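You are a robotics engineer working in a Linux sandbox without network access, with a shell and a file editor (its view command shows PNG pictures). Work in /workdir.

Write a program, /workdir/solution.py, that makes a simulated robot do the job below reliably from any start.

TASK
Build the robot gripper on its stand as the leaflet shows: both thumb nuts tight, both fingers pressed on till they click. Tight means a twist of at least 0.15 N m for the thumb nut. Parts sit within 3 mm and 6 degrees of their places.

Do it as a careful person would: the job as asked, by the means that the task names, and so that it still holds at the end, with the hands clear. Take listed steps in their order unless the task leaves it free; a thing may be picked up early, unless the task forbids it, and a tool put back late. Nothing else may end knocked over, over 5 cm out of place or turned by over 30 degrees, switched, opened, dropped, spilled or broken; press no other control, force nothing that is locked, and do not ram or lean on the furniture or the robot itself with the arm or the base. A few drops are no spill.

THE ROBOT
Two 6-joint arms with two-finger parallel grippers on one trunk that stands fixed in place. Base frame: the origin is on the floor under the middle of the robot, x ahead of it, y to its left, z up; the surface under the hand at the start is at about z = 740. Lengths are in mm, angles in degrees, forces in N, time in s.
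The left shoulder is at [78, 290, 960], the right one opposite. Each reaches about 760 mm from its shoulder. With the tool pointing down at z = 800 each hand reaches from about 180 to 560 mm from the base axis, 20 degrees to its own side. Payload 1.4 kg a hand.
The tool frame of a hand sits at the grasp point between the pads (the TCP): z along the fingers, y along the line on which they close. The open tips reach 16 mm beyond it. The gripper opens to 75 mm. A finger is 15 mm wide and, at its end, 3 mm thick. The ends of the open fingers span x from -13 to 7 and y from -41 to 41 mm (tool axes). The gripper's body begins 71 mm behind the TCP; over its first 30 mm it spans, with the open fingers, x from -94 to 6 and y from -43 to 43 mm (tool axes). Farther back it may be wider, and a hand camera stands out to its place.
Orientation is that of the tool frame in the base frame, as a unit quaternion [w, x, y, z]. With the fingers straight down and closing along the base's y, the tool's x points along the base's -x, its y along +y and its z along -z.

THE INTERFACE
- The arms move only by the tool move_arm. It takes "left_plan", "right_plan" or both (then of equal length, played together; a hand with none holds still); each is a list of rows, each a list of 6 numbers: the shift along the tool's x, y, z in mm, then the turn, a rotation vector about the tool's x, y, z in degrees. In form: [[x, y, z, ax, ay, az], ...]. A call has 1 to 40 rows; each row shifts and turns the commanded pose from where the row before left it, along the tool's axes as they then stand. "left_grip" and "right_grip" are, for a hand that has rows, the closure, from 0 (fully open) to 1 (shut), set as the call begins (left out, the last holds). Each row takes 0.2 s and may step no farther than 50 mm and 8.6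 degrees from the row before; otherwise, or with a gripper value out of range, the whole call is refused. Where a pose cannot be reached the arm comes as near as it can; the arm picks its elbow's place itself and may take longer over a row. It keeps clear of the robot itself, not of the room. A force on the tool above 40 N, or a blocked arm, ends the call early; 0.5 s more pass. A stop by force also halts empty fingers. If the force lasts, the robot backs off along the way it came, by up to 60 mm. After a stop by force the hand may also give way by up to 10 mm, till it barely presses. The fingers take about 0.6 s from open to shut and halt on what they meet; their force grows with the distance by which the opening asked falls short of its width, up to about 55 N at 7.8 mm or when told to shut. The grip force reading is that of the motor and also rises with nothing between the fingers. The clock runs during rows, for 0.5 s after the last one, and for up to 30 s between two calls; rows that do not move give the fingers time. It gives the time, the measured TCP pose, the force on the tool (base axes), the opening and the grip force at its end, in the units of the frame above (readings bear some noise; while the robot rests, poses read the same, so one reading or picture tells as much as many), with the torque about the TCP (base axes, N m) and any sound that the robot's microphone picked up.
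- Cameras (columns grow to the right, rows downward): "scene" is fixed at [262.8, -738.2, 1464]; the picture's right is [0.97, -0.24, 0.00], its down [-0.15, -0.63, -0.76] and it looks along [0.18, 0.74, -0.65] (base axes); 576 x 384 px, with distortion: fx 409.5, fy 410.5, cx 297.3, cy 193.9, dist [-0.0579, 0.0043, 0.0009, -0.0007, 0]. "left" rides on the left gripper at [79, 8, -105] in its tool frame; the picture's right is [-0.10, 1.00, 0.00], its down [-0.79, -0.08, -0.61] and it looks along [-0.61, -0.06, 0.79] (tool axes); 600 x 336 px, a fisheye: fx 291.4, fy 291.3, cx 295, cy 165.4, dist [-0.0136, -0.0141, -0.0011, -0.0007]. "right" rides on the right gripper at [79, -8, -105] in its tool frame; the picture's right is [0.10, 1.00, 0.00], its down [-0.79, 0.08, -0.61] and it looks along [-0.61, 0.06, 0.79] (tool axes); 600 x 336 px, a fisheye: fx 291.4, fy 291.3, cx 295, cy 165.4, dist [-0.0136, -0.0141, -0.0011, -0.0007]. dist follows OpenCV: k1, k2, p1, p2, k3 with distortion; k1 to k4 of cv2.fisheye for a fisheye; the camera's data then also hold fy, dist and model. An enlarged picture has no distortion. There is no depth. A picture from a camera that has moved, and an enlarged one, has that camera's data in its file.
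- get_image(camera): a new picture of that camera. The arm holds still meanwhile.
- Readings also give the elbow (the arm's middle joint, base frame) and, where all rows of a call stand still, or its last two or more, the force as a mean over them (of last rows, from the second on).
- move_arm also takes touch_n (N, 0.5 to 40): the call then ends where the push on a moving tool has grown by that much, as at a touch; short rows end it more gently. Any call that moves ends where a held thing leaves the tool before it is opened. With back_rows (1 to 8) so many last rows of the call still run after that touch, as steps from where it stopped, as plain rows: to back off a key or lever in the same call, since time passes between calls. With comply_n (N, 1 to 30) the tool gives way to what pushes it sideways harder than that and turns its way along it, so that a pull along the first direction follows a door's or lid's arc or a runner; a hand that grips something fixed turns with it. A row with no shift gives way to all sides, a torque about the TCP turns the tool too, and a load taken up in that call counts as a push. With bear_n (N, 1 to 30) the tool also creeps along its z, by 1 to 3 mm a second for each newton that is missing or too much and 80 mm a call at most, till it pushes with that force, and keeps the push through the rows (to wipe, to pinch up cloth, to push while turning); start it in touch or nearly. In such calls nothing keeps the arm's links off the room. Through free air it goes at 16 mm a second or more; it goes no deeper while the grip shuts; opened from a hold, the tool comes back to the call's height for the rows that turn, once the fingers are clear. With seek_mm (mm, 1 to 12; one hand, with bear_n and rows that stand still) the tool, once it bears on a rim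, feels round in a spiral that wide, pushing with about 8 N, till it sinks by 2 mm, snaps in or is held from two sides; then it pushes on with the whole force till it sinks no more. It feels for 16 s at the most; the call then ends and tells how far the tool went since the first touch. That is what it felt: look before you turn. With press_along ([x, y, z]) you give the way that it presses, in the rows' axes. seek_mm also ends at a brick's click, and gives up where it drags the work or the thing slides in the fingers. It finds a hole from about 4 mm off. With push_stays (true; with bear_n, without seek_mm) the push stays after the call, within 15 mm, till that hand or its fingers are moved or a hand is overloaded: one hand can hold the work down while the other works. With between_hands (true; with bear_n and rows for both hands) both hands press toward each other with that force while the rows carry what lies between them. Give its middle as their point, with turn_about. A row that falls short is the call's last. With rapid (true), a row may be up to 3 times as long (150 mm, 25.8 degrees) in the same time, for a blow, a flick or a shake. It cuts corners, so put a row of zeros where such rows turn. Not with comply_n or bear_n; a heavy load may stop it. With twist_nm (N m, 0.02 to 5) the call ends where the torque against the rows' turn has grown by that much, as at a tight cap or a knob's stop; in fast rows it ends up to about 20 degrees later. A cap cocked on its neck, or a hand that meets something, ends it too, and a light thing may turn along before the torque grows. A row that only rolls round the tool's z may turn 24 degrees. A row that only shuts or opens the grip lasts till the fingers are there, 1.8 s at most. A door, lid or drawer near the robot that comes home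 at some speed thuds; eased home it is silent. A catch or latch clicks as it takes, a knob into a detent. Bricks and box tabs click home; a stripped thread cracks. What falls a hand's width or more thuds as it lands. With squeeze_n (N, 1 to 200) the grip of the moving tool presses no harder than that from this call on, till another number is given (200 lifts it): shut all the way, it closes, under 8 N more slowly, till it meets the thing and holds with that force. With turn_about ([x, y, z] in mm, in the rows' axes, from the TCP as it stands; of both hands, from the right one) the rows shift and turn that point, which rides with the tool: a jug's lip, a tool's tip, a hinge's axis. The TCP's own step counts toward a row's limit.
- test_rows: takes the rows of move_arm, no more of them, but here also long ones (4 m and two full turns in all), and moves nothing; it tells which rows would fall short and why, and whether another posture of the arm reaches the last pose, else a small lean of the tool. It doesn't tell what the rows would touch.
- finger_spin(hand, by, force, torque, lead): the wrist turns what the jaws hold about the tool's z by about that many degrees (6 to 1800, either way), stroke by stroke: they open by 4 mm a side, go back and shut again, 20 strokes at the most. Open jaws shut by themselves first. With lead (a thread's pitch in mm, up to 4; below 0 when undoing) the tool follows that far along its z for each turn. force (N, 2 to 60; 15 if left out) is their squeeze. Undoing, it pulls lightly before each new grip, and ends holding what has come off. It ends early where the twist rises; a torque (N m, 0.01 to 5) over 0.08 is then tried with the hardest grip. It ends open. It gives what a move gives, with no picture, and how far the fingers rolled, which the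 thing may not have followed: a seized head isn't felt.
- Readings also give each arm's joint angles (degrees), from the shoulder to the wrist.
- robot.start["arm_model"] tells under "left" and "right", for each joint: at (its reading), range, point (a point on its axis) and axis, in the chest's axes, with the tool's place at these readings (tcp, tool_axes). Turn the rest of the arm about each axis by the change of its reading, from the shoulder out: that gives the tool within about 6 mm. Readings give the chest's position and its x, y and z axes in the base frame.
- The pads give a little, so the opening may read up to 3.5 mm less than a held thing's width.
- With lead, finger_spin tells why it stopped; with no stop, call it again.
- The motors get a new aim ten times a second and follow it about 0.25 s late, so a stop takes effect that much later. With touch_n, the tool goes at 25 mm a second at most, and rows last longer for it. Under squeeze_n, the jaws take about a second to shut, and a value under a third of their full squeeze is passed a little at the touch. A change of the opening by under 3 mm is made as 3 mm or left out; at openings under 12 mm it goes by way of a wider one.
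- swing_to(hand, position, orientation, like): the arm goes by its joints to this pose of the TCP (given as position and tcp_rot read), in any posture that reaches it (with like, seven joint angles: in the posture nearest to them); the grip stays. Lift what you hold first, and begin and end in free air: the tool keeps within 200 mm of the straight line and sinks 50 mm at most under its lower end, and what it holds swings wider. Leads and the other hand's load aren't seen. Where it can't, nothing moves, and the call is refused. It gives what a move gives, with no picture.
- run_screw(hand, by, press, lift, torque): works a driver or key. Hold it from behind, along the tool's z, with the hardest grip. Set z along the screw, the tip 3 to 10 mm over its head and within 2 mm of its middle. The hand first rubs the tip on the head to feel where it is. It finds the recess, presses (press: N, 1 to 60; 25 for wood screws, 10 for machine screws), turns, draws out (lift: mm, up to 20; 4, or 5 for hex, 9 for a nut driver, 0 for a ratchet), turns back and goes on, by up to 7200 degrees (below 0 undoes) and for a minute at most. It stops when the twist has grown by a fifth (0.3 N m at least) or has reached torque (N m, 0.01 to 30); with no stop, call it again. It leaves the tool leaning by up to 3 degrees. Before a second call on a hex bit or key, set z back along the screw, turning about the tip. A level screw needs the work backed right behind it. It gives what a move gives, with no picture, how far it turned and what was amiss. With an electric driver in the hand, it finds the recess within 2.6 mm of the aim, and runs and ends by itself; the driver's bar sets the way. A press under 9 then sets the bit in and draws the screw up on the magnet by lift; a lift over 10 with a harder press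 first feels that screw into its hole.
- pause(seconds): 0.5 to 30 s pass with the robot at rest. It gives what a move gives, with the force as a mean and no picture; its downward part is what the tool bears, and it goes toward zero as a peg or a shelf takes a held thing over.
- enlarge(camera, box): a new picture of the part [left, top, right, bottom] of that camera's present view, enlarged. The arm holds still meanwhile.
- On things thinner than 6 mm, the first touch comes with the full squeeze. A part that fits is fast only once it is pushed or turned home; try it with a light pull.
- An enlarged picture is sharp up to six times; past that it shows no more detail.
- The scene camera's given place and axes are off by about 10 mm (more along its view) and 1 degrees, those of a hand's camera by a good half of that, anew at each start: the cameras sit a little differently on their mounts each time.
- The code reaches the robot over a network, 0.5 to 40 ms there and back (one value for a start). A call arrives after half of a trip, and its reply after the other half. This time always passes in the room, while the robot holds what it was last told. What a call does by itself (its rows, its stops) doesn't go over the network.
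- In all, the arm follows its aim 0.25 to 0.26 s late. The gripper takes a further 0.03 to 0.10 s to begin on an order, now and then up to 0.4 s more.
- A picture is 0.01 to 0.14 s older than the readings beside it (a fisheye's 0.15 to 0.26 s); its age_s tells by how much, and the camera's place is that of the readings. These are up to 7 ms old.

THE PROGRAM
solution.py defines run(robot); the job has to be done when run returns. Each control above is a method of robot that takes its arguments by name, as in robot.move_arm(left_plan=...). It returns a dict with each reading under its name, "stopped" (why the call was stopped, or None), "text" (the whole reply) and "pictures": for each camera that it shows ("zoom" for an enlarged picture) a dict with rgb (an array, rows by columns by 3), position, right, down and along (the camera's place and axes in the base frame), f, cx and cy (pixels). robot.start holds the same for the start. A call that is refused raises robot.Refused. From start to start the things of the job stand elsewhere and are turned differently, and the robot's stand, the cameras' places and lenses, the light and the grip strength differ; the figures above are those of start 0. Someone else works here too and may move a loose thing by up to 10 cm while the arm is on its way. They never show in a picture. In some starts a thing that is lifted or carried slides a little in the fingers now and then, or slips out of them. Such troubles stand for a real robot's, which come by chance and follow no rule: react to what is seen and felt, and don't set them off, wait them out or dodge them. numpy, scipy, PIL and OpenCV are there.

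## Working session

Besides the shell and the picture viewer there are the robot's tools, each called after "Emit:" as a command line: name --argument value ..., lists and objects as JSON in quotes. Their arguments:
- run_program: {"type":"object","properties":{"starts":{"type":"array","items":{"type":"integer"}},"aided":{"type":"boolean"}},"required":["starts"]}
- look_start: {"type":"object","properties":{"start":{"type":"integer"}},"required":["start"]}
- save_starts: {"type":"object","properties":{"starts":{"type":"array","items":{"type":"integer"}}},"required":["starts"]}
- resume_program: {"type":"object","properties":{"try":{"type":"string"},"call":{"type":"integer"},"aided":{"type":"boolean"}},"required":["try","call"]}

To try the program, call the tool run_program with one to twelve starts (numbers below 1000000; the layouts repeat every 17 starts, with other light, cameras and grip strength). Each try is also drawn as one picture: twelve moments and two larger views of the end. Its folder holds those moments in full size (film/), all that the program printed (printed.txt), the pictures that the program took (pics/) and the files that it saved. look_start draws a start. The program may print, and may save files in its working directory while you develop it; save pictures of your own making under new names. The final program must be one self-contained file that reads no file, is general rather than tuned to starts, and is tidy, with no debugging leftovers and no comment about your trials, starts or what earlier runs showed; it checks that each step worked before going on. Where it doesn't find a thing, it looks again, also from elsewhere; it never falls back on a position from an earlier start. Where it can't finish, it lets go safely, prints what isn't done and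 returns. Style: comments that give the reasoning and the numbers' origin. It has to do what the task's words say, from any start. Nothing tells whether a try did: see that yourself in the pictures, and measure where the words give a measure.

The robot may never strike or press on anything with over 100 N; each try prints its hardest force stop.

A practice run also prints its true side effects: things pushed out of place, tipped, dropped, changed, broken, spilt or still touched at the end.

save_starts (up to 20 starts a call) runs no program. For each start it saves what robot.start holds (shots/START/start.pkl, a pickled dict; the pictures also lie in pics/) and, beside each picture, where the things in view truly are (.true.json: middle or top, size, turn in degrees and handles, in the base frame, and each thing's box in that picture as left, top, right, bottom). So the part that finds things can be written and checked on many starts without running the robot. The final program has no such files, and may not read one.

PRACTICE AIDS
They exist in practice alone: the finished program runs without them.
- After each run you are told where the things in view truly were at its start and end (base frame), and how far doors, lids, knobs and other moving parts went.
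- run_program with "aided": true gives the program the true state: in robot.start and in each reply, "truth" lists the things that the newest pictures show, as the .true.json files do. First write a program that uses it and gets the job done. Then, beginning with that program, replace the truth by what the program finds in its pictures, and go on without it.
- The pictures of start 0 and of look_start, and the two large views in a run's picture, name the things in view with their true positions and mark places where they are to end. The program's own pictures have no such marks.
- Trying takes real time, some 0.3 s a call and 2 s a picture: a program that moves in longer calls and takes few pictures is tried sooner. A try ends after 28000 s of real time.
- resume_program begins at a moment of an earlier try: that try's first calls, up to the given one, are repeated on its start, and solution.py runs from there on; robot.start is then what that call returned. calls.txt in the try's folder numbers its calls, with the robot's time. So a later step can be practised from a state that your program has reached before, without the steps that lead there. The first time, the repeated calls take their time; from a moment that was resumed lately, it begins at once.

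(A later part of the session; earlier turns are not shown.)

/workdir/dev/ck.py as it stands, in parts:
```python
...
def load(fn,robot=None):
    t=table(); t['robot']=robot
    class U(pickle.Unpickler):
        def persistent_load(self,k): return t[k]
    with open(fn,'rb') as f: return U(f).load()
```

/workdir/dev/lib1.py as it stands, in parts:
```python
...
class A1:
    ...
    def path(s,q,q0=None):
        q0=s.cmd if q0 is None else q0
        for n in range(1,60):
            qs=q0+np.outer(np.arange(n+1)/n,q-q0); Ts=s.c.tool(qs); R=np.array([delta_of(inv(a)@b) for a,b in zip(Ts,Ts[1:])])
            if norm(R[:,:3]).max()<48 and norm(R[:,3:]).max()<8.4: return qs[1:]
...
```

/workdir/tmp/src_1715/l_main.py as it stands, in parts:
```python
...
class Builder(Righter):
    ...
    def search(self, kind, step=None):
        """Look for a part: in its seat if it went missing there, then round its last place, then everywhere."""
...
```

```bash
cd /workdir; cat src/d_shapes.py src/b_fit.py
```

```text
from c_chain import *
from functools import lru_cache


# ----------------------------------------------------------------------------------------------
# The kit. All sizes are in mm and were measured by fitting these shapes to enlarged pictures.
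# A part's frame has its origin in the middle of its underside, as it sits in the finished gripper.
# The stand's frame: x to the robot's right, y away from the robot, z up.
# ----------------------------------------------------------------------------------------------

STUDS = (-61.0, 61.0)
FEET = 2.0  # the stand's plate, and with it its frame, lies this high over the table

STAND = Model(
    [block(74.8, 44.8, (0, 5.8), "navy"), Rod(0, 0, 25.5, 5.8, 27, "steel"),
     block(71.9, 27.9, (27, 33.9), "steel"), block(68.4, 24.45, (33.9, 36.1), "steel"),
     block(68.4, 24.45, (36.1, 37.6), "steel", taper=1.6),
     Rod(0, 0, 19, 37.6, 47.6, "steel"), Rod(32, 0, 10.85, 37.6, 45.4, "black"),
     block((-36.17, -27.83), 20.4, (37.6, 48.3), "black"),
     block(11.55, (-69.55, -46.45), (30.2, 44.2), "steel"), block(11.55, (-69.55, -25), (26.45, 30.2), "steel")]
    + [Rod(x, y, 4.7, 5.8, 9.1, "steel") for x in (-64, 64) for y in (-35, 35)]
    + [rod for x in STUDS for rod in (Rod(x, 0, 2.91, 37.6, 102.7, "steel"), Rod(x, 0, 2.91, 102.7, 113.9, "bright"),
                                      Rod(x, 0, 2.91, 113.9, 115.3, "bright", top=1.95))],
    [Rod(0, 0, 15.5, 37.6, 47.6), Rod(32, 0, 8.5, 37.6, 45.4), block((-33.55, -30.45), 17.6, (37.6, 48.3)),
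     block(7.8, (-65.8, -50.2), (30.2, 44.2))])

# The wooden holder of board and mast, with the board's slot at its origin; the cover's wooden rest.
HOLDER = Model([block((-20.4, 70.5), 26.2, (0, 5), "wood"), block(6.8, 24.3, (5, 17.6), "wood"),
                block((37.9, 64.1), 13.1, (5, 17.6), "wood")])
REST = Model([block(55, 25, (0, 4), "wood", drawn=False)]
             + [block(x, 25, (4, 18), "wood", drawn=False) for x in ((-55, -45), (45, 55))])

# The leaflet: an A3 card that leans back by 30 degrees over a foot. Its origin is at its lower edge.
EASEL = Hull([(x, y, z) for x in (-210, 210) for y, z in ((0, 0), (0, 3), (148, 260), (185, 0))])


class Kind:
    """A kind of part.

    period: it looks and fits the same after this turn about its z axis (0: it is round).
    grips: (axis on which the jaws close, width, point between their tips, how poor a hold it is).
    rests: the ways it can lie on the table, as rotations.
    key: the tint by which it stands out in a picture; "grey" ones do so only by their edges.
    """

    def __init__(self, name, count, key, model, period, grips, rests, pattern=None):
        self.name, self.count, self.key, self.model, self.period, self.grips = name, count, key, model, period, grips
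        self.mass = 0.02
        self.members = [(self, model, np.eye(4))]  # what is found when this shape is
        self.pattern = pattern or period or 360.0  # the turn after which its picture repeats
        self.turns = np.array([pose(rot_z(a)) for a in np.arange(0, 360, period or 15.0)])
        self.rests = [pose(R, (0, 0, -(model.skin() @ R.T)[:, 2].min())) for R in rests]


X, Y, Z = np.eye(3)
UP, OVER = np.eye(3), rot_x(180)

MOTOR = Kind("motor", 1, "black", Model(
    [Rod(0, 0, 15, 0, 30.6, "steel"), Rod(0, 0, 15, 30.6, 42.3, "black"), Rod(0, 0, 3, 42.3, 56.8, "steel"),
     Rod(0, 0, 3, 56.8, 58, "steel", top=2)]),
    0, [(Y, 30, (0, 0, 31), 0), (Y, 30, (0, 0, 23), 1)], [UP, rot_y(90)])

CAPACITOR = Kind("capacitor", 1, "blue", Model([Rod(0, 0, 8, 0, 29.6, "blue"), Rod(0, 0, 6.5, 29, 29.7, "bright")]),
                 0, [(Y, 16, (0, 0, 21), 0), (Y, 16, (0, 0, 25), 2)], [UP, rot_y(90), OVER])

BOARD = Kind("driver board", 1, "green", Model([block(1.05, 17, (0, 36), "green"), block(3.95, 9, (15.6, 30.4), "black")]),
             180, [(X, 8, (0, 0, 25), 0), (X, 8, (0, 0, 30), 1), (Y, 34, (0, 0, 27), 1)], [rot_y(90), rot_y(90) @ rot_y(10)])

SHELL = Kind("shell", 1, "grey", Model([block(72, 28, (0, 46), "cream")], [block(69, 25, (-1, 47))]),
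             180, [(Y, 56, (0, 0, 34), 0), (Y, 56, (-20, 0, 36), 2), (Y, 56, (20, 0, 36), 2), (Z, 46, (0, 16, 23), 3),
                   (X, 3, (70.5, 0, 36), 4), (X, 3, (-70.5, 0, 36), 4)],
             [UP, rot_x(90)])

DECK = Kind("deck", 1, "grey", Model(
    [block(72, 28, (0, 6), "slate"), block(72, (24.7, 28), (6, 16.6), "slate"), block(72, (-28, -24.7), (6, 16.6), "slate"),
     block((24, 72), 10.9, (6, 16.6), "slate"), block((-72, -24), 10.9, (6, 16.6), "slate")],
    [Rod(x, 0, 3.55, 0, 16.6) for x in STUDS] + [Rod(0, 0, 4.9, 0, 6)]),
    180, [(Y, 56, (0, 0, 11.5), 0), (Z, 16.6, (0, 22, 8.3), 3), (Z, 16.6, (0, -22, 8.3), 3)],
    [UP, OVER, rot_x(90)])

PINION = Kind("pinion", 1, "brass", Model(
    [Rod(0, 0, 11.1, 0, 9, "brass"), Rod(0, 0, 7, 9, 20, "brass")]
    + [Hull(apply(pose(rot_z(a)), [(r, s * w, z) for r, w in ((10.8, 1.27), (13.75, 0.6)) for s in (-1, 1) for z in (0, 9)]),
            "brass") for a in range(0, 360, 18)], [Rod(0, 0, 3.33, 0, 20)]),
    0, [(Y, 14, (0, 0, 19.5), 0), (Y, 14, (0, 0, 21.5), 2)], [UP, OVER, rot_y(90), rot_y(110)], pattern=18.0)

RACK = Kind("rack", 2, "grey", Model(
    [block(41, (-6.25, 3.8), (0, 10), "steel"), block((-13.5, 2.5), (-4.5, 3.3), (10, 22), "steel"),
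     block((-11.4, 0.4), (-4.5, 3.3), (22, 32.8), "steel"), block((-11.4, 0.4), (-4.5, 3.3), (32.8, 34), "steel", taper=1.2)]
    + [Hull([(x + s * w, y, z) for y, w in ((3.5, 1.5), (6.4, 0.5)) for s in (-1, 1) for z in (0, 10)], "steel")
       for x in -35 + 3.92 * np.arange(20)]),
    360, [(Y, 8, (-5.5, -0.6, 21), 0), (X, 16, (-5.5, -0.6, 20.5), 0.5), (Y, 8, (-5.5, -0.6, 28), 1), (Z, 10, (12, -1, 5), 3)],
    [UP, rot_x(90), rot_x(-95)])

COVER = Kind("cover", 1, "grey", Model(
    [block(72, 28, (0, 5.8), "steel")],
    [Rod(x, 0, 3.6, 0, 5.8) for x in STUDS] + [Rod(0, 0, 8.4, 0, 5.8), block((1, 51), (13.2, 23.6), (0, 5.8)),
                                               block((-51, -1), (-23.6, -13.2), (0, 5.8))]),
    180, [(Y, 56, (0, 0, 4), 0), (Y, 56, (0, 0, 7), 0.7), (Z, 5.8, (-14, 20, 2.9), 3), (Z, 5.8, (14, -20, 2.9), 3)],
    [UP, OVER])

NUT = Kind("thumb nut", 2, "brass", Model([Rod(0, 0, 7, 0, 7, "brass"), Rod(0, 0, 10.9, 7, 18, "brass")], [Rod(0, 0, 3.28, 0, 18)]),
           0, [(Y, 22, (0, 0, 12), 0)], [UP, OVER, rot_y(90), rot_y(60)])

FINGER = Kind("finger", 2, "orange", Model(
    [block(8.93, 17.85, (0, 17.3), "orange"), block(4.46, (0.47, 16.45), (17.3, 64.5), "orange"),
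     block(4.46, (0.47, 16.45), (64.5, 66), "orange", taper=1.45)],
    [block(6.3, (-14.5, -5.8), (0, 13))]),
    360, [(Y, 16, (0, 8.5, 34), 0), (Y, 16, (0, 8.5, 50), 1), (Y, 36, (0, 0, 11), 1), (X, 9, (0, 8.5, 50), 1),
          (X, 9, (0, 8.5, 32), 1), (X, 18, (0, 0, 11), 0), (Z, 66, (0, 8.5, 33), 3), (Y, 16, (0, 8.5, 60), 3)],
    [rot_y(95.3), rot_y(-95.3), UP, rot_x(-91.7), rot_x(111)])

SLEEVE = np.vstack([block(7.8, 11.35, (0, 22.8)).corners, block(8.4, 9.9, (2.5, 21)).corners])  # with its ribs
PAD = Kind("finger pad", 2, "black", Model(
    [Hull(SLEEVE, "black", smooth=True), pebble(7.95, 11.35, (22.6, 25.7), 1.1, "black")], [block(5.1, 8.6, (0, 22.8))]),
    180, [(X, 16, (0, 0, 16), 0), (Y, 23, (0, 0, 16), 0.5), (X, 16, (0, 0, 13), 1), (Y, 23, (0, 0, 13), 1.5)],
    [UP, OVER, rot_y(90), rot_x(90)])

MAST = Kind("mast", 1, "grey", Model([block(7, 7, (0, 58.5), "steel"), block(7, 7, (58.5, 60), "steel", taper=1.5)]),
            90, [(Y, 14, (0, 0, 48), 0), (Y, 14, (0, 0, 54), 1), (Y, 14, (0, 0, 36), 1)], [UP, rot_y(90)])

CAMERA = Kind("camera", 1, "black", Model(
    [block(21, 11.9, (0, 8.9), "black"), block(20.75, 11.5, (8.9, 23.6), "black")]
    + [Rod(x, 0, 6.05, 23.6, 25.6, "bright") for x in (-12, 12)],
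    [block(7.6, 7.6, (0, 8.9))] + [Rod(x, 0, 4.35, 25.4, 25.6) for x in (-12, 12)]),
    180, [(Y, 24, (0, 0, 14), 0), (X, 42, (0, 0, 14), 0), (Y, 24, (0, 0, 11.5), 1), (X, 42, (0, 0, 11.5), 1)],
    [UP, OVER, rot_x(90), rot_y(90)])

# Masses in kg, from the arm's sag under the heavier parts; the others weigh too little to matter.
MOTOR.mass, SHELL.mass, DECK.mass, COVER.mass = 0.12, 0.06, 0.18, 0.11

KINDS = [MOTOR, CAPACITOR, BOARD, SHELL, DECK, PINION, RACK, COVER, NUT, FINGER, PAD, MAST, CAMERA]

# Board, mast and cover are laid out on wooden fixtures, and are looked for together with these.
HELD_UP = [(BOARD, BOARD.model, shift(0, 0, 5.7)), (MAST, MAST.model, shift(51, 0, 5.7))]
FULL_HOLDER = Kind("holder", 0, "wood", Model(HOLDER.pieces + [
    Hull(apply(T, piece.corners), piece.tint) for _, model, T in HELD_UP for piece in model.pieces]), 360, [], [UP])
FULL_HOLDER.members = HELD_UP + [(None, HOLDER, np.eye(4))]
FULL_REST = Kind("rest", 0, "grey", COVER.model, 180, [], [])
FULL_REST.rests, FULL_REST.members = [shift(0, 0, 18)], [(COVER, COVER.model, np.eye(4)), (None, REST, shift(0, 0, -18))]

HOLDER_SET, REST_SET = {HOLDER, BOARD.model, MAST.model}, {REST, COVER.model}

# How the kit is laid out: the fingers lie on a side and all else stands upright.
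LAID_OUT = [(kind, kind.rests[:2 if kind is FINGER else 1]) for kind in KINDS + [FULL_HOLDER, FULL_REST]
            if kind not in (BOARD, MAST, COVER)]
ANY_WAY = ([(kind, kind.rests) for kind in KINDS + [FULL_HOLDER, FULL_REST]]
           + [(BOARD, [shift(0, 0, 5.7)]), (MAST, [shift(0, 0, 5.7)]), (COVER, FULL_REST.rests)])


# ----------------------------------------------------------------------------------------------
# The robot's hand, in the tool frame, measured in the same way from the other hand's camera.
# ----------------------------------------------------------------------------------------------

OPEN = 75.0
PINCH = np.array([0.5, 0.0, 9.0])  # the middle of the jaws' last 14 mm, where they hold a small part

# Sections through a jaw: z, the x of its slanted back edge, its inner face at front and back, its
# outer face. The last three count from the tips' inner faces.
JAW_SECTIONS = [(16, -5.45, 0, -0.3, 2.8), (-10.7, -30, 1.88, 0.94, 7.5), (-47, -60.9, 4.43, 2.69, 22.8),
                (-53, -94, 4.8, 2.5, 23), (-60, -94, 4.8, 2.5, 23)]


def jaw_pieces(width, sides=(-1, 1)):
    rings = [[(6.5, front, z), (back, rear, z), (6.5, outer, z), (back, outer, z)]
             for z, back, front, rear, outer in JAW_SECTIONS]
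    return [Hull([(x, s * (width / 2 + y), z) for x, y, z in a + b], "jaw", drawn=k < 2)
            for s in sides for k, (a, b) in enumerate(zip(rings, rings[1:]))]


ONE_JAW = Model(jaw_pieces(0, sides=(1,)))
PALM = Model([block((-88, 2), 45, (-76, -54), drawn=False), block((-90, -15), 29, (-200, -76), drawn=False)])
CAMERA_BOOM = Model([block((70, 104), 25, (-131, -96)), block((-15, 70), 12, (-118, -102))])


@lru_cache(maxsize=64)
def hand_model(width):
    """The hand as a picture shows it, at an opening in mm."""
    return Model(jaw_pieces(width) + PALM.pieces)
from a_geom import *
from functools import cached_property


# ----------------------------------------------------------------------------------------------
# Pictures, and the fitting of models to their edges.
# ----------------------------------------------------------------------------------------------

# Brightness, strength of colour and hue (degrees) against the table's grey: the ranges that take in
# about nine tenths of the pixels of each material, in light and in shade.
ANY = (-999, 999)
TINTS = {"orange": (ANY, (0.5, 9), (-20, 12)), "brass": (ANY, (0.6, 9), (12, 30)), "wood": (ANY, (0.3, 1.7), (4, 24)),
         "green": (ANY, (0.3, 9), (28, 140)), "blue": (ANY, (0.4, 9), (155, 205)), "navy": (ANY, (0.4, 9), (155, 205)),
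         "black": ((-9, -0.7), (0, 0.9), ANY), "steel": ((-1.6, 9), (0, 0.5), ANY), "slate": ((-1.8, 0), (0, 0.25), ANY),
         "cream": ((-1, 9), (0, 0.35), ANY), "bright": ((-1.2, 9), (0, 0.35), ANY), "white": ((0.25, 9), (0, 0.35), ANY),
         "glare": ((0.4, 9), ANY, ANY), "table": ((-0.75, 0.22), (0, 0.2), ANY)}


class Picture:
    """An enlarged picture, which is a plain pinhole view. Its frame: x right, y down, z along."""

    def __init__(self, data):
        self.rgb = np.asarray(data["rgb"])
        self.f, self.centre = float(data["f"]), np.array([data["cx"], data["cy"]], float)
        self.size = np.array(self.rgb.shape[1::-1])
        self.told = camera_pose(data)
        self.grey = None  # the bare table's colour, as this camera shows it

    def pixels(self, points):
        return self.f * points[..., :2] / np.maximum(points[..., 2:], 1.0) + self.centre

    def rays(self, pixels):
        flat = (np.asarray(pixels, float) - self.centre) / self.f
        return np.concatenate([flat, np.ones(flat.shape[:-1] + (1,))], -1)

    def holds(self, pixels, margin=3):
        return ((pixels >= margin) & (pixels < self.size - 1 - margin)).all(-1)

    @cached_property
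    def slopes(self):
        """Colour gradients, in units of the picture's grain. A logarithm evens out light and shade."""
        image = self.rgb.astype(np.float32)
        image = cv2.GaussianBlur(np.log(image + 0.35 * image.mean() + 4), (0, 0), 0.9)
        dx, dy = cv2.Scharr(image, -1, 1, 0) / 32, cv2.Scharr(image, -1, 0, 1) / 32
        grain = max(float(np.median(np.sqrt((dx * dx + dy * dy).sum(-1)))), 0.004)
        return dx / grain, dy / grain

    @cached_property
    def logs(self):
        """Logarithms of brightness, of red over blue, and of green over both."""
        logs = np.log(cv2.GaussianBlur(self.rgb.astype(np.float32), (0, 0), 1.0) + 6)
        return logs @ np.array([[1, 1, 1], [3, 0, -3], [-1.5, 3, -1.5]], np.float32).T / 3

    @cached_property
    def tints(self):
        """For each tint, the pixels that could have it."""
        light, red, green = np.moveaxis(self.logs - self.grey.astype(np.float32), -1, 0)
        values = light, np.hypot(red, green), (np.degrees(np.arctan2(green, red)) + 90) % 360 - 90
        return {name: np.all([(v >= low) & (v <= high) for v, (low, high) in zip(values, ranges)], 0)
                for name, ranges in TINTS.items()}


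def camera_pose(data):
    axes = np.array([data["right"], data["down"], data["along"]], float).T
    return pose(Rotation.from_matrix(axes).as_matrix(), data["position"])


def sample(image, pixels):
    pixels = pixels.astype(np.float32)
    return cv2.remap(image, pixels[..., 0], pixels[..., 1], cv2.INTER_LINEAR, borderMode=cv2.BORDER_CONSTANT)


def visible_edges(picture, model, T, others=(), spacing=5.0):
    """A model's edge points that the picture shows, about spacing pixels apart, with their normals
    in the picture. T is the model's pose in the camera; others are (model, pose) that may hide it."""
    eye = inv(T)[:3, 3]
    points, along = model.lines(eye)
    seen = apply(T, points)
    pixels = picture.pixels(seen)
    tangent = picture.pixels(seen + EDGE_STEP * along @ T[:3, :3].T) - pixels
    length = norm(tangent)
    marks = np.floor(np.cumsum(np.minimum(length, spacing)) / spacing + 1e-6)
    keep = np.flatnonzero((np.diff(marks, prepend=0) > 0) & picture.holds(pixels) & (seen[:, 2] > 20))
    reach = 1 - 0.4 / norm(seen[keep])
    clear = model.hit(eye, points[keep] - eye)[0] > reach
    for other, where in others:
        back = inv(where)
        clear &= other.hit(back[:3, 3], seen[keep] @ back[:3, :3].T)[0] > reach
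    keep = keep[clear]
    return points[keep], unit(tangent[keep])[:, ::-1] * [1, -1]


def edge_profiles(picture, pixels, normals, reach):
    """Edge strength across each model edge, from -reach to reach pixels."""
    steps = np.arange(-reach - 1, reach + 2)
    tangents = normals[:, ::-1] * [-1, 1]
    line = pixels[:, None] + steps[:, None] * normals[:, None]
    dx, dy = (sum(sample(g, line + s * tangents[:, None]) for s in (-1.7, 0, 1.7)) / 3 for g in picture.slopes)
    nx, ny = (normals[:, i, None, None].astype(np.float32) for i in (0, 1))
    across, slant = norm(dx * nx + dy * ny), norm(dx * ny - dy * nx)
    return across, slant


def edge_marks(picture, pixels, normals, reach):
    """Candidate edges across each model edge: offsets in pixels, and a belief from 0 to 1."""
    across, slant = edge_profiles(picture, pixels, normals, reach)
    before, here, after = across[:, :-2], across[:, 1:-1], across[:, 2:]
    peak = (here > before) & (here >= after)
    offset = np.arange(-reach, reach + 1) + 0.5 * (after - before) / np.maximum(2 * here - before - after, 1e-6) * peak
    strength = np.maximum(here - 2.2 * slant[:, 1:-1] - 1.0, 0)
    belief = peak * strength / (strength + 3.0)
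    best = np.argsort(-belief, 1)[:, :6]
    return np.take_along_axis(offset, best, 1), np.take_along_axis(belief, best, 1)


class Fit:
    """What fit() found: parameters, their covariance, and per term the count of visible edge points
    and the share of them that lie on an edge of the picture."""

    def __init__(self, values, covariance, counts, shares):
        self.values, self.covariance, self.counts, self.shares = values, covariance, counts, shares
        self.spread = np.sqrt(np.diag(covariance))
        self.share = float(np.dot(counts, shares) / max(1, sum(counts)))


def fit(terms, places, spread, reaches=(14, 7, 3), spacing=5.0):
    """Fit parameters so that model edges fall on picture edges.

    terms: (picture, model, what may hide it) each; places(values) gives each term's pose in its
    camera. spread: how far each parameter is expected to lie from zero. Each edge point is drawn to
    all picture edges within its reach by a weight that narrows step by step, so that a wrong
    neighbour does not hold it."""
    spread = np.asarray(spread, float)
    values, prior = np.zeros(len(spread)), np.diag(spread ** -2.0)
    edges, moved = None, 0.0
    for reach in reaches:
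        now = places(values)
        if edges is None or moved > 5:
            edges, moved = [visible_edges(*term[:2], T, term[2], spacing) for term, T in zip(terms, now)], 0.0
        counts = [len(points) for points, _ in edges]
        if not any(counts):
            return Fit(values, np.diag(spread ** 2), counts, [0.0] * len(terms))
        nudged = np.array([places(values + 1e-3 * e) for e in np.eye(len(values))])
        rows, marks = [], []
        for k, ((picture, _, _), (points, normals)) in enumerate(zip(terms, edges)):
            if len(points):
                pixels = picture.pixels(apply(now[k], points))
                others = picture.pixels(np.swapaxes(nudged[:, k, :3, :3] @ points.T + nudged[:, k, :3, 3:], 1, 2))
                rows.append(((others - pixels) * normals).sum(-1).T / 1e-3)
                marks.append(edge_marks(picture, pixels, normals, reach))
        rows, (offsets, beliefs) = np.vstack(rows), (np.vstack(v) for v in zip(*marks))
        step = np.zeros(len(values))
        for width in np.repeat(np.geomspace(reach / 2, max(0.7, reach / 6), 4), 3):
            weight = beliefs * np.exp(-0.5 * ((offsets - (rows @ step)[:, None]) / width) ** 2)
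            total = weight.sum(1)
            aim = (weight * offsets).sum(1) / np.maximum(total, 1e-9)
            # Neighbouring points err alike, so each counts as a tenth of a measurement.
            trust = 0.1 * total / (total + 0.15) / width ** 2
            information = rows.T @ (rows * trust[:, None]) + prior
            step = np.linalg.solve(information, rows.T @ (trust * aim) - prior @ values)
        values, moved = values + step, moved + np.abs(rows @ step).max()
    on_edge = np.minimum(1.5 * (beliefs * np.exp(-0.5 * ((offsets - (rows @ step)[:, None]) / 1.2) ** 2)).max(1), 1)
    shares = [float(s.mean()) if len(s) else 0.0 for s in np.split(on_edge, np.cumsum(counts)[:-1])]
    return Fit(values, np.linalg.inv(information), counts, shares)


def shift_scores(picture, solids, reach, others, coarse):
    """Slide the edges of (model, pose in the camera) pairs over the picture, by up to reach pixels in
    steps of coarse. Gives the edge points, and a map of how many of them meet an edge at each shift."""
    edges = [visible_edges(picture, model, T, [s for s in (*solids, *others) if s[1] is not T], 7.0) for model, T in solids]
    points = np.vstack([apply(T, points) for (points, _), (_, T) in zip(edges, solids)])
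    normals = np.vstack([normals for _, normals in edges])
    maps = direction_maps(picture, coarse)
    r = int(reach / coarse) + 1
    padded = np.pad(maps, ((0, 0), (r, r), (r, r)))
    cells = np.minimum((picture.pixels(points) / coarse).astype(int), np.array(maps.shape[:0:-1]) - 1)
    total = np.zeros((2 * r + 1, 2 * r + 1), np.float32)
    for (u, v), b in zip(cells, direction_bins(normals, len(maps))):
        total += padded[b, v:v + 2 * r + 1, u:u + 2 * r + 1]
    return points, total


def best_shift(picture, solids, reach, others=(), coarse=3):
    """The turn about the camera that brings some solids to their best match, and that match from 0 to 1."""
    points, total = shift_scores(picture, solids, reach, others, coarse)
    if len(points) < 8:
        return np.eye(4), 0.0
    cell = np.array(np.unravel_index(total.argmax(), total.shape)[::-1]) - len(total) // 2
    middle = points.mean(0)
    a, b = unit(middle), unit(picture.rays(picture.pixels(middle) + coarse * cell))
    return pose(turn(np.degrees(np.cross(a, b)))), float(total.max() / len(points))


def best_place(views, solids, reach, coarse=4):
    """The shift in space, up to reach mm each way, at which some solids (base frame) match best in all
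    views, and that match. views: (picture, what may hide the solids in it) each."""
    steps = np.linspace(-reach, reach, 37)
    grid = np.stack(np.meshgrid(steps, steps, steps), -1).reshape(len(steps), -1, 3)
    score = -0.03 * norm(grid) / reach
    for picture, others in views:
        back = inv(picture.pose)
        far = norm(apply(back, solids[0][1][:3, 3]))
        points, total = shift_scores(picture, [(m, back @ W) for m, W in solids], 1.5 * reach * picture.f / far, others, coarse)
        if len(points):
            cells = (picture.pixels(points.mean(0) + grid @ picture.pose[:3, :3]) - picture.pixels(points.mean(0))) / coarse
            score += sample(total, cells + len(total) // 2) / (len(points) + 30) / len(views)
    return grid.reshape(-1, 3)[score.argmax()], float(score.max())


def best_slide(picture, model, T, slides, others, coarse=6):
    """Of some shifts in the camera's frame, the one at which most of a model's edge points meet an edge,
    and how many do beyond chance. Unlike a shift of the picture, this holds for a big thing close by."""
    points, normals = visible_edges(picture, model, T, others, 9.0)
    maps = direction_maps(picture, coarse)
    pixels = picture.pixels(apply(T, points) + slides[:, None])
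    u, v = np.moveaxis(np.clip(pixels / coarse, 0, np.array(maps.shape[:0:-1]) - 1).astype(int), -1, 0)
    scores = ((maps[direction_bins(normals, len(maps)), v, u] - 0.15) * picture.holds(pixels)).sum(1)
    return slides[scores.argmax()], float(scores.max())


def direction_bins(normals, count):
    return np.round(np.arctan2(normals[:, 1], normals[:, 0]) / np.pi * count).astype(int) % count


def direction_maps(picture, coarse, count=12):
    """For each of count directions, a shrunk map of where the picture has edges that face that way."""
    cache = picture.__dict__.setdefault("_maps", {})
    if coarse not in cache:
        dx, dy = picture.slopes
        xx, yy, xy = (cv2.blur((a * b).sum(-1), (3, 3)) for a, b in ((dx, dx), (dy, dy), (dx, dy)))
        strength = np.maximum(np.sqrt(np.hypot(xx - yy, 2 * xy)) - 2.0, 0)
        strength /= strength + 3.0
        angle = np.arctan2(2 * xy, xx - yy) / 2
        maps = []
        for k in range(count):
            one = strength * np.maximum(np.cos(2 * (angle - k * np.pi / count)), 0) ** 6
            one = cv2.dilate(one, np.ones((coarse, coarse), np.uint8))[coarse // 2::coarse, coarse // 2::coarse]
            maps.append(cv2.GaussianBlur(one, (0, 0), 0.6))
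        cache[coarse] = np.array(maps)
    return cache[coarse]
```

```bash
cd /workdir; cat dev/devrun.py dev/wrap.py dev/ck.py src/devlog.py; ls runs | tail -12; ls runs/051_start127 | head -50
```

```text
from wrap import *
from l_main import *
import json
def snap(c):
    c.table=c.stand.pose[2,3]-FEET
    for t in c.things[1:]:
        rests=[shift(0,0,18)] if t.kind is COVER else [shift(0,0,5.7)] if t.kind in (BOARD,MAST) else t.kind.rests if t.kind else [np.eye(4)]
        r=max(rests,key=lambda r:r[2,:3]@t.pose[2,:3]); W=pose(rot_z(heading(t.pose@inv(r))))@r
        t.pose=shift(*(t.middle()-apply(W,t.model.middle))[:2],c.table)@W
def setup(robot):
    cfg=json.load(open('/workdir/dev/cfg.json'))
    r=Counted(robot)
    if cfg.get('resume'):
        S.n,c=ck.load(cfg['resume'],r)
        c.__class__=Builder
        for k,v in dict(placed={},shunned=[],last_seen=None,fresh_grip=False,doubted=False,fallen=set(),front=-230.).items(): c.__dict__.setdefault(k,v)
        c.__dict__.setdefault('done',list(c.placed))
        for t in c.things: t.likely=max(t.likely,SURE)
        if 'found' in cfg['resume']: snap(c)
        for a in c.arms: a.__dict__.setdefault('snapped',False); a.__dict__.setdefault('fixed',False); a.__dict__.setdefault('span',0); a.__dict__.setdefault('kick',np.tile([0.12,0,0,-0.1,-0.05,0],(2,1)))
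    else:
        c=Builder(r)
        for a in c.arms: a.find_aim()
        c.find_all(); checkpoint(c,'found')
    return c,cfg
def run(robot):
    c=None
    try:
        c,cfg=setup(robot)
        if cfg.get('exp'):
            import exps; return getattr(exps,cfg['exp'])(c,cfg)
        if not c.placed: c.set_aside(); checkpoint(c,'0')
        for k,step in enumerate(STEPS[:cfg['until']]):
            if step not in c.done:
                c.bring(step.kind,step)
                if step.thread: c.fasten(step)
                c.done.append(step)
                checkpoint(c,str(k+1))
        if cfg['until']>=17: c.final_check(); c.withdraw()
    except Exception:
        LOG(traceback.format_exc())
        if c: checkpoint(c,'fail')
    print('done',len(c.done) if c else None)
import sys,time,json,traceback; sys.path[:0]=['/workdir/src','/workdir/dev']
from devlog import *
import ck
class Counted:
    """counts the calls and keeps the robot's time for the log"""
    def __init__(s,r,n=0): s.r=r; s.start=r.start; s.Refused=r.Refused; S.n=n; S.f=open('log.txt','w'); s.truth=r.start.get('truth')
    def __getattr__(s,name):
        f=getattr(s.r,name)
        def g(**k):
            S.n+=1
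            out=f(**k); S.t=out.get('t',S.t)
            if out.get('truth'): s.truth=out['truth']
            if out.get('stopped'): LOG('STOP',name,out['stopped'])
            extra=[l for l in out.get('text','').split('\n') if not l.startswith(('t:','left_','right_','chest ','stopped:','left joints allow','right joints allow'))]
            if extra and name!='enlarge': LOG('TEXT',extra)
            return out
        return g
def checkpoint(c,name):
    ck.dump((S.n,c),'ck_%s.pkl'%name,c.robot); LOG('checkpoint',name,'cpu',time.process_time())
"""pickling that keeps the identity of module-level kinds and models"""
import pickle, sys
def table():
    import d_shapes as D
    t={}
    for n,v in vars(D).items():
        if isinstance(v,D.Kind) and n.isupper(): t[n]=v; t.setdefault(n+'.model',v.model)
        elif isinstance(v,D.Model) and n.isupper(): t[n]=v
    G=sys.modules.get('i_grasp')
    for k,st in enumerate(G.STEPS if G else ()): t['step%d'%k]=st
    return t
def dump(obj,fn,robot=None):
    import d_shapes as D
    ids={id(v):k for k,v in reversed(list(table().items()))}
    class P(pickle.Pickler):
        def persistent_id(self,o):
            if robot is not None and o is robot: return 'robot'
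            return ids.get(id(o))
    with open(fn,'wb') as f: P(f).dump(obj)
def load(fn,robot=None):
    t=table(); t['robot']=robot
    class U(pickle.Unpickler):
        def persistent_load(self,k): return t[k]
    with open(fn,'rb') as f: return U(f).load()
import numpy as np, pickle, os
np.set_printoptions(precision=2,suppress=True,linewidth=200)
class S: f=None; t=0; n=0; k=0
def fmt(x):
    if isinstance(x,(float,np.floating)): return '%.2f'%x
    if isinstance(x,(list,tuple)): return '['+' '.join(fmt(v) for v in x)+']'
    return str(x)
def LOG(*a):
    if S.f: print('%4d %6.1f'%(S.n,S.t),*[fmt(x) for x in a],file=S.f,flush=True)
def KEEP(name,picture,solids):
    """store a picture with its fitted models for later viewing"""
    if not S.f: return
    import cv2, ck
    S.k+=1; os.makedirs('k',exist_ok=True)
    d=dict(jpg=cv2.imencode('.jpg',picture.rgb[...,::-1],[1,95])[1],f=picture.f,centre=picture.centre,pose=picture.pose,grey=picture.grey,width=picture.arm.width,mount=picture.arm.mount(),solids=solids)
    ck.dump(d,'k/%04d_%d_%s.pkl'%(S.n,S.k,name.replace(' ','_')))
def DATA(name,**k):
    if S.f: pickle.dump((name,S.n,S.t,k),open('data.pkl','ab'))
050_start124
050_start126
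051_start121
051_start122
051_start125
051_start127
051_start128
051_start129
051_start130
051_start132
051_start136
051_start143
calls.txt
ck_0.pkl
ck_1.pkl
ck_fail.pkl
ck_found.pkl
data.pkl
film
film.png
k
log.txt
pics
printed.txt
solution.py
```

```bash
cd /workdir/dev; cat > /tmp/q.py <<'E'
import sys; sys.path[:0]=['/workdir/src','/workdir/dev']
from l_main import *
import ck
class R: pass
n,c=ck.load('/workdir/runs/051_start127/ck_1.pkl',R())
for a in c.arms:
    print(a.side,[k for k in a.reply]); print(a.reply['text'])
E
python /tmp/q.py; cat /workdir/runs/051_start127/calls.txt | head -30
```

```text
left ['stopped', 'text', 't', 'left_position', 'left_tcp_rot', 'left_contact_force', 'left_mean force', 'left_moment', 'left_width', 'left_grasp_force', 'left_joint angles', 'left_elbow', 'right_position', 'right_tcp_rot', 'right_contact_force', 'right_mean force', 'right_moment', 'right_width', 'right_grasp_force', 'right_joint angles', 'right_elbow', "left joints allow a turn about the tool's z of", 'chest position', 'chest axes', 'pictures']
t: 161.2
left_position: [388.2, 140.2, 865.9]
left_tcp_rot: [0.266, 0.256, 0.834, -0.412]
left_contact_force: [-0.8, 0.9, 3.2]
left_mean force: [0.4, 1.2, 2.86]
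left_moment: [0.06, 0.13, 0.09]
left_width: 75.0
left_grasp_force: 0.0
left_joint angles: [5.7, 16.9, 0.0, 128.7, 3.3, 37.4, -12.6]
left_elbow: [156.0, 289.9, 1213.0]
right_position: [535.2, -166.6, 803.7]
right_tcp_rot: [-0.004, 0.874, -0.486, -0.004]
right_contact_force: [2.0, 0.0, -5.0]
right_mean force: [1.99, 0.45, -3.89]
right_moment: [-0.06, -0.08, 0.01]
right_width: 29.5
right_grasp_force: 31.7
right_joint angles: [20.5, 56.0, 0.0, 62.2, 61.7, 89.4, -101.3]
right_elbow: [284.0, -216.0, 1107.9]
left joints allow a turn about the tool's z of: [110.0, -140.0]
chest position: [0.0, 0.1, 959.8]
chest axes: [[1.0, 0.0, 0.0], [0.0, 1.0, 0.0], [0.0, 0.0, 1.0]]
right ['stopped', 'text', 't', 'left_position', 'left_tcp_rot', 'left_contact_force', 'left_moment', 'left_width', 'left_grasp_force', 'left_joint angles', 'left_elbow', 'right_position', 'right_tcp_rot', 'right_contact_force', 'right_moment', 'right_width', 'right_grasp_force', 'right_joint angles', 'right_elbow', "right joints allow a turn about the tool's z of", 'chest position', 'chest axes', 'pictures']
t: 191.3
left_position: [386.0, 138.8, 864.1]
left_tcp_rot: [0.262, 0.257, 0.833, -0.413]
left_contact_force: [-0.9, 0.7, 1.3]
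left_moment: [0.04, 0.12, 0.06]
left_width: 75.0
left_grasp_force: 0.0
left_joint angles: [6.0, 17.1, 0.0, 128.9, 3.2, 37.3, -12.7]
left_elbow: [157.0, 290.0, 1211.9]
right_position: [419.0, -44.7, 877.8]
right_tcp_rot: [0.0, -0.254, 0.967, 0.003]
right_contact_force: [4.4, 4.2, -1.1]
right_moment: [0.02, -0.02, -0.05]
right_width: 42.5
right_grasp_force: 0.1
right_joint angles: [34.8, 53.2, 0.0, 50.5, 76.2, 89.7, 5.4]
right_elbow: [250.0, -168.0, 1118.0]
right joints allow a turn about the tool's z of: [110.0, -120.0]
chest position: [0.0, 0.1, 959.8]
chest axes: [[1.0, 0.0, 0.0], [0.0, 1.0, 0.0], [0.0, 0.0, 1.0]]
1 0.8 s swing_to
2 1.5 s swing_to
3 4.5 s move_arm
4 4.5 s enlarge
5 5.4 s enlarge
6 5.6 s enlarge
7 7.5 s move_arm
8 7.5 s enlarge
9 11.8 s move_arm
10 11.9 s enlarge
11 15.1 s move_arm
12 15.1 s enlarge
13 17.6 s move_arm
14 23.8 s move_arm
15 23.8 s enlarge
16 24.1 s enlarge
17 27.1 s move_arm
18 27.1 s enlarge
19 31.1 s move_arm
20 34.6 s move_arm
21 34.7 s enlarge
22 40.9 s move_arm
23 40.9 s enlarge
24 45.6 s move_arm
25 45.7 s enlarge
26 49.7 s move_arm
27 49.7 s enlarge
28 50.1 s enlarge
29 52.6 s move_arm
30 52.7 s enlarge
```

```bash
cd /workdir; cat > /tmp/q.py <<'E'
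import re,glob,collections
out=collections.defaultdict(list)
for f in sorted(glob.glob('runs/05[01]_*/log.txt')):
    last=None
    for l in open(f):
        if ' down [' in l or 'pressed' in l:
            v=re.search(r'\[([^\]]*)\]',l).group(1).split(); last=(float(v[2]),'P' if 'pressed' in l else '')
        if 'SEATED' in l and last:
            name=l.split('SEATED')[1].split('[')[0].strip()
            out[name].append('%.1f%s'%last); last=None
for k,v in out.items(): print(k,' '.join(v))
E
python /tmp/q.py
```

```text
motor -0.3 -0.7 -0.4 -0.4 -0.6 -0.8 0.7 -0.3 -0.5 -0.7 -0.2 -0.9 -0.2 -0.7 -0.1 -0.5 0.5 -0.5
capacitor 0.9 2.7P -1.3 -1.4 -1.9 -0.4 0.1 4.7P 0.1 0.4 0.2 3.7P 0.3 -1.8 -2.0 0.5 -0.2 -2.1
driver board -0.6 0.0 0.1 -0.1 -0.4 -0.2 -0.6 0.6 -0.7 0.0 0.1 -0.4 -0.5P -0.4 -0.2 0.8 -0.1
shell 0.8 0.5 0.8 0.9 0.7 0.4 0.6 0.4 0.2P 0.8 0.4 1.0 0.7 0.5 0.9 0.1 0.9
deck 0.3 0.5 0.7 0.6 0.2 0.4 0.5 0.6 0.3 0.4 0.4 0.4 0.6 0.6 0.4 0.4 0.7
pinion 0.3 -0.0 0.1 0.2 0.0 0.4 0.0 0.1 0.2 0.3 0.2 0.2 0.1 0.2 0.2 0.4 0.0
rack 0.2 0.0 0.4 0.5 0.3 0.2 0.3 0.2 0.2 0.0 0.4 0.3 0.3 0.3 0.1 0.3 0.3 0.1 0.2 0.0 0.1 0.1 0.1 0.2 0.5 0.1 0.2 0.0 0.2 0.1 0.3 0.1 0.3 0.1
cover 5.1 10.2 0.3 5.9 9.3 6.7 15.2 8.7 3.9 6.7 7.2 5.5 7.0 0.1 0.9
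thumb nut 0.2 -0.0 0.4 0.1 0.2 -0.1 0.2 -0.0 0.0 0.2 0.2 0.2 -0.1 0.2 0.4 -0.0 -0.0 0.0 -0.1 0.3 -0.0 -0.0 0.2 0.1 0.3 -0.0 0.8 0.3 0.2 0.6
finger 0.1P 0.2 0.3P -0.2P -0.2P -0.4P 0.2P 0.2P 0.2P 0.2P -0.2P 0.5P -0.2P -0.2 -0.2P 0.2P -0.3P 0.3 0.3P 0.3P 0.3P -0.0P -0.4P -0.2P 0.1P -0.1P -0.1P -0.1 -0.5P 0.1P -0.1P
finger pad 4.4 9.3 3.4 7.4 10.3 5.5 6.0 2.6 7.6 8.8 0.6 4.3 7.3 9.7 5.4 2.9 1.7 0.8 1.2 8.2 2.2 3.8 2.6 4.5 1.9 7.5 5.4 4.0 2.4 8.7
mast -0.2 -0.0 -0.3 0.2 -0.0P 0.4 -0.4 -0.2 -0.3 0.0 0.0 0.1 0.2 -0.2
camera 1.4 0.2 1.6 2.4 1.5 -0.1 3.0 2.0 0.0 1.4 2.1 -0.1 2.0 0.3
```

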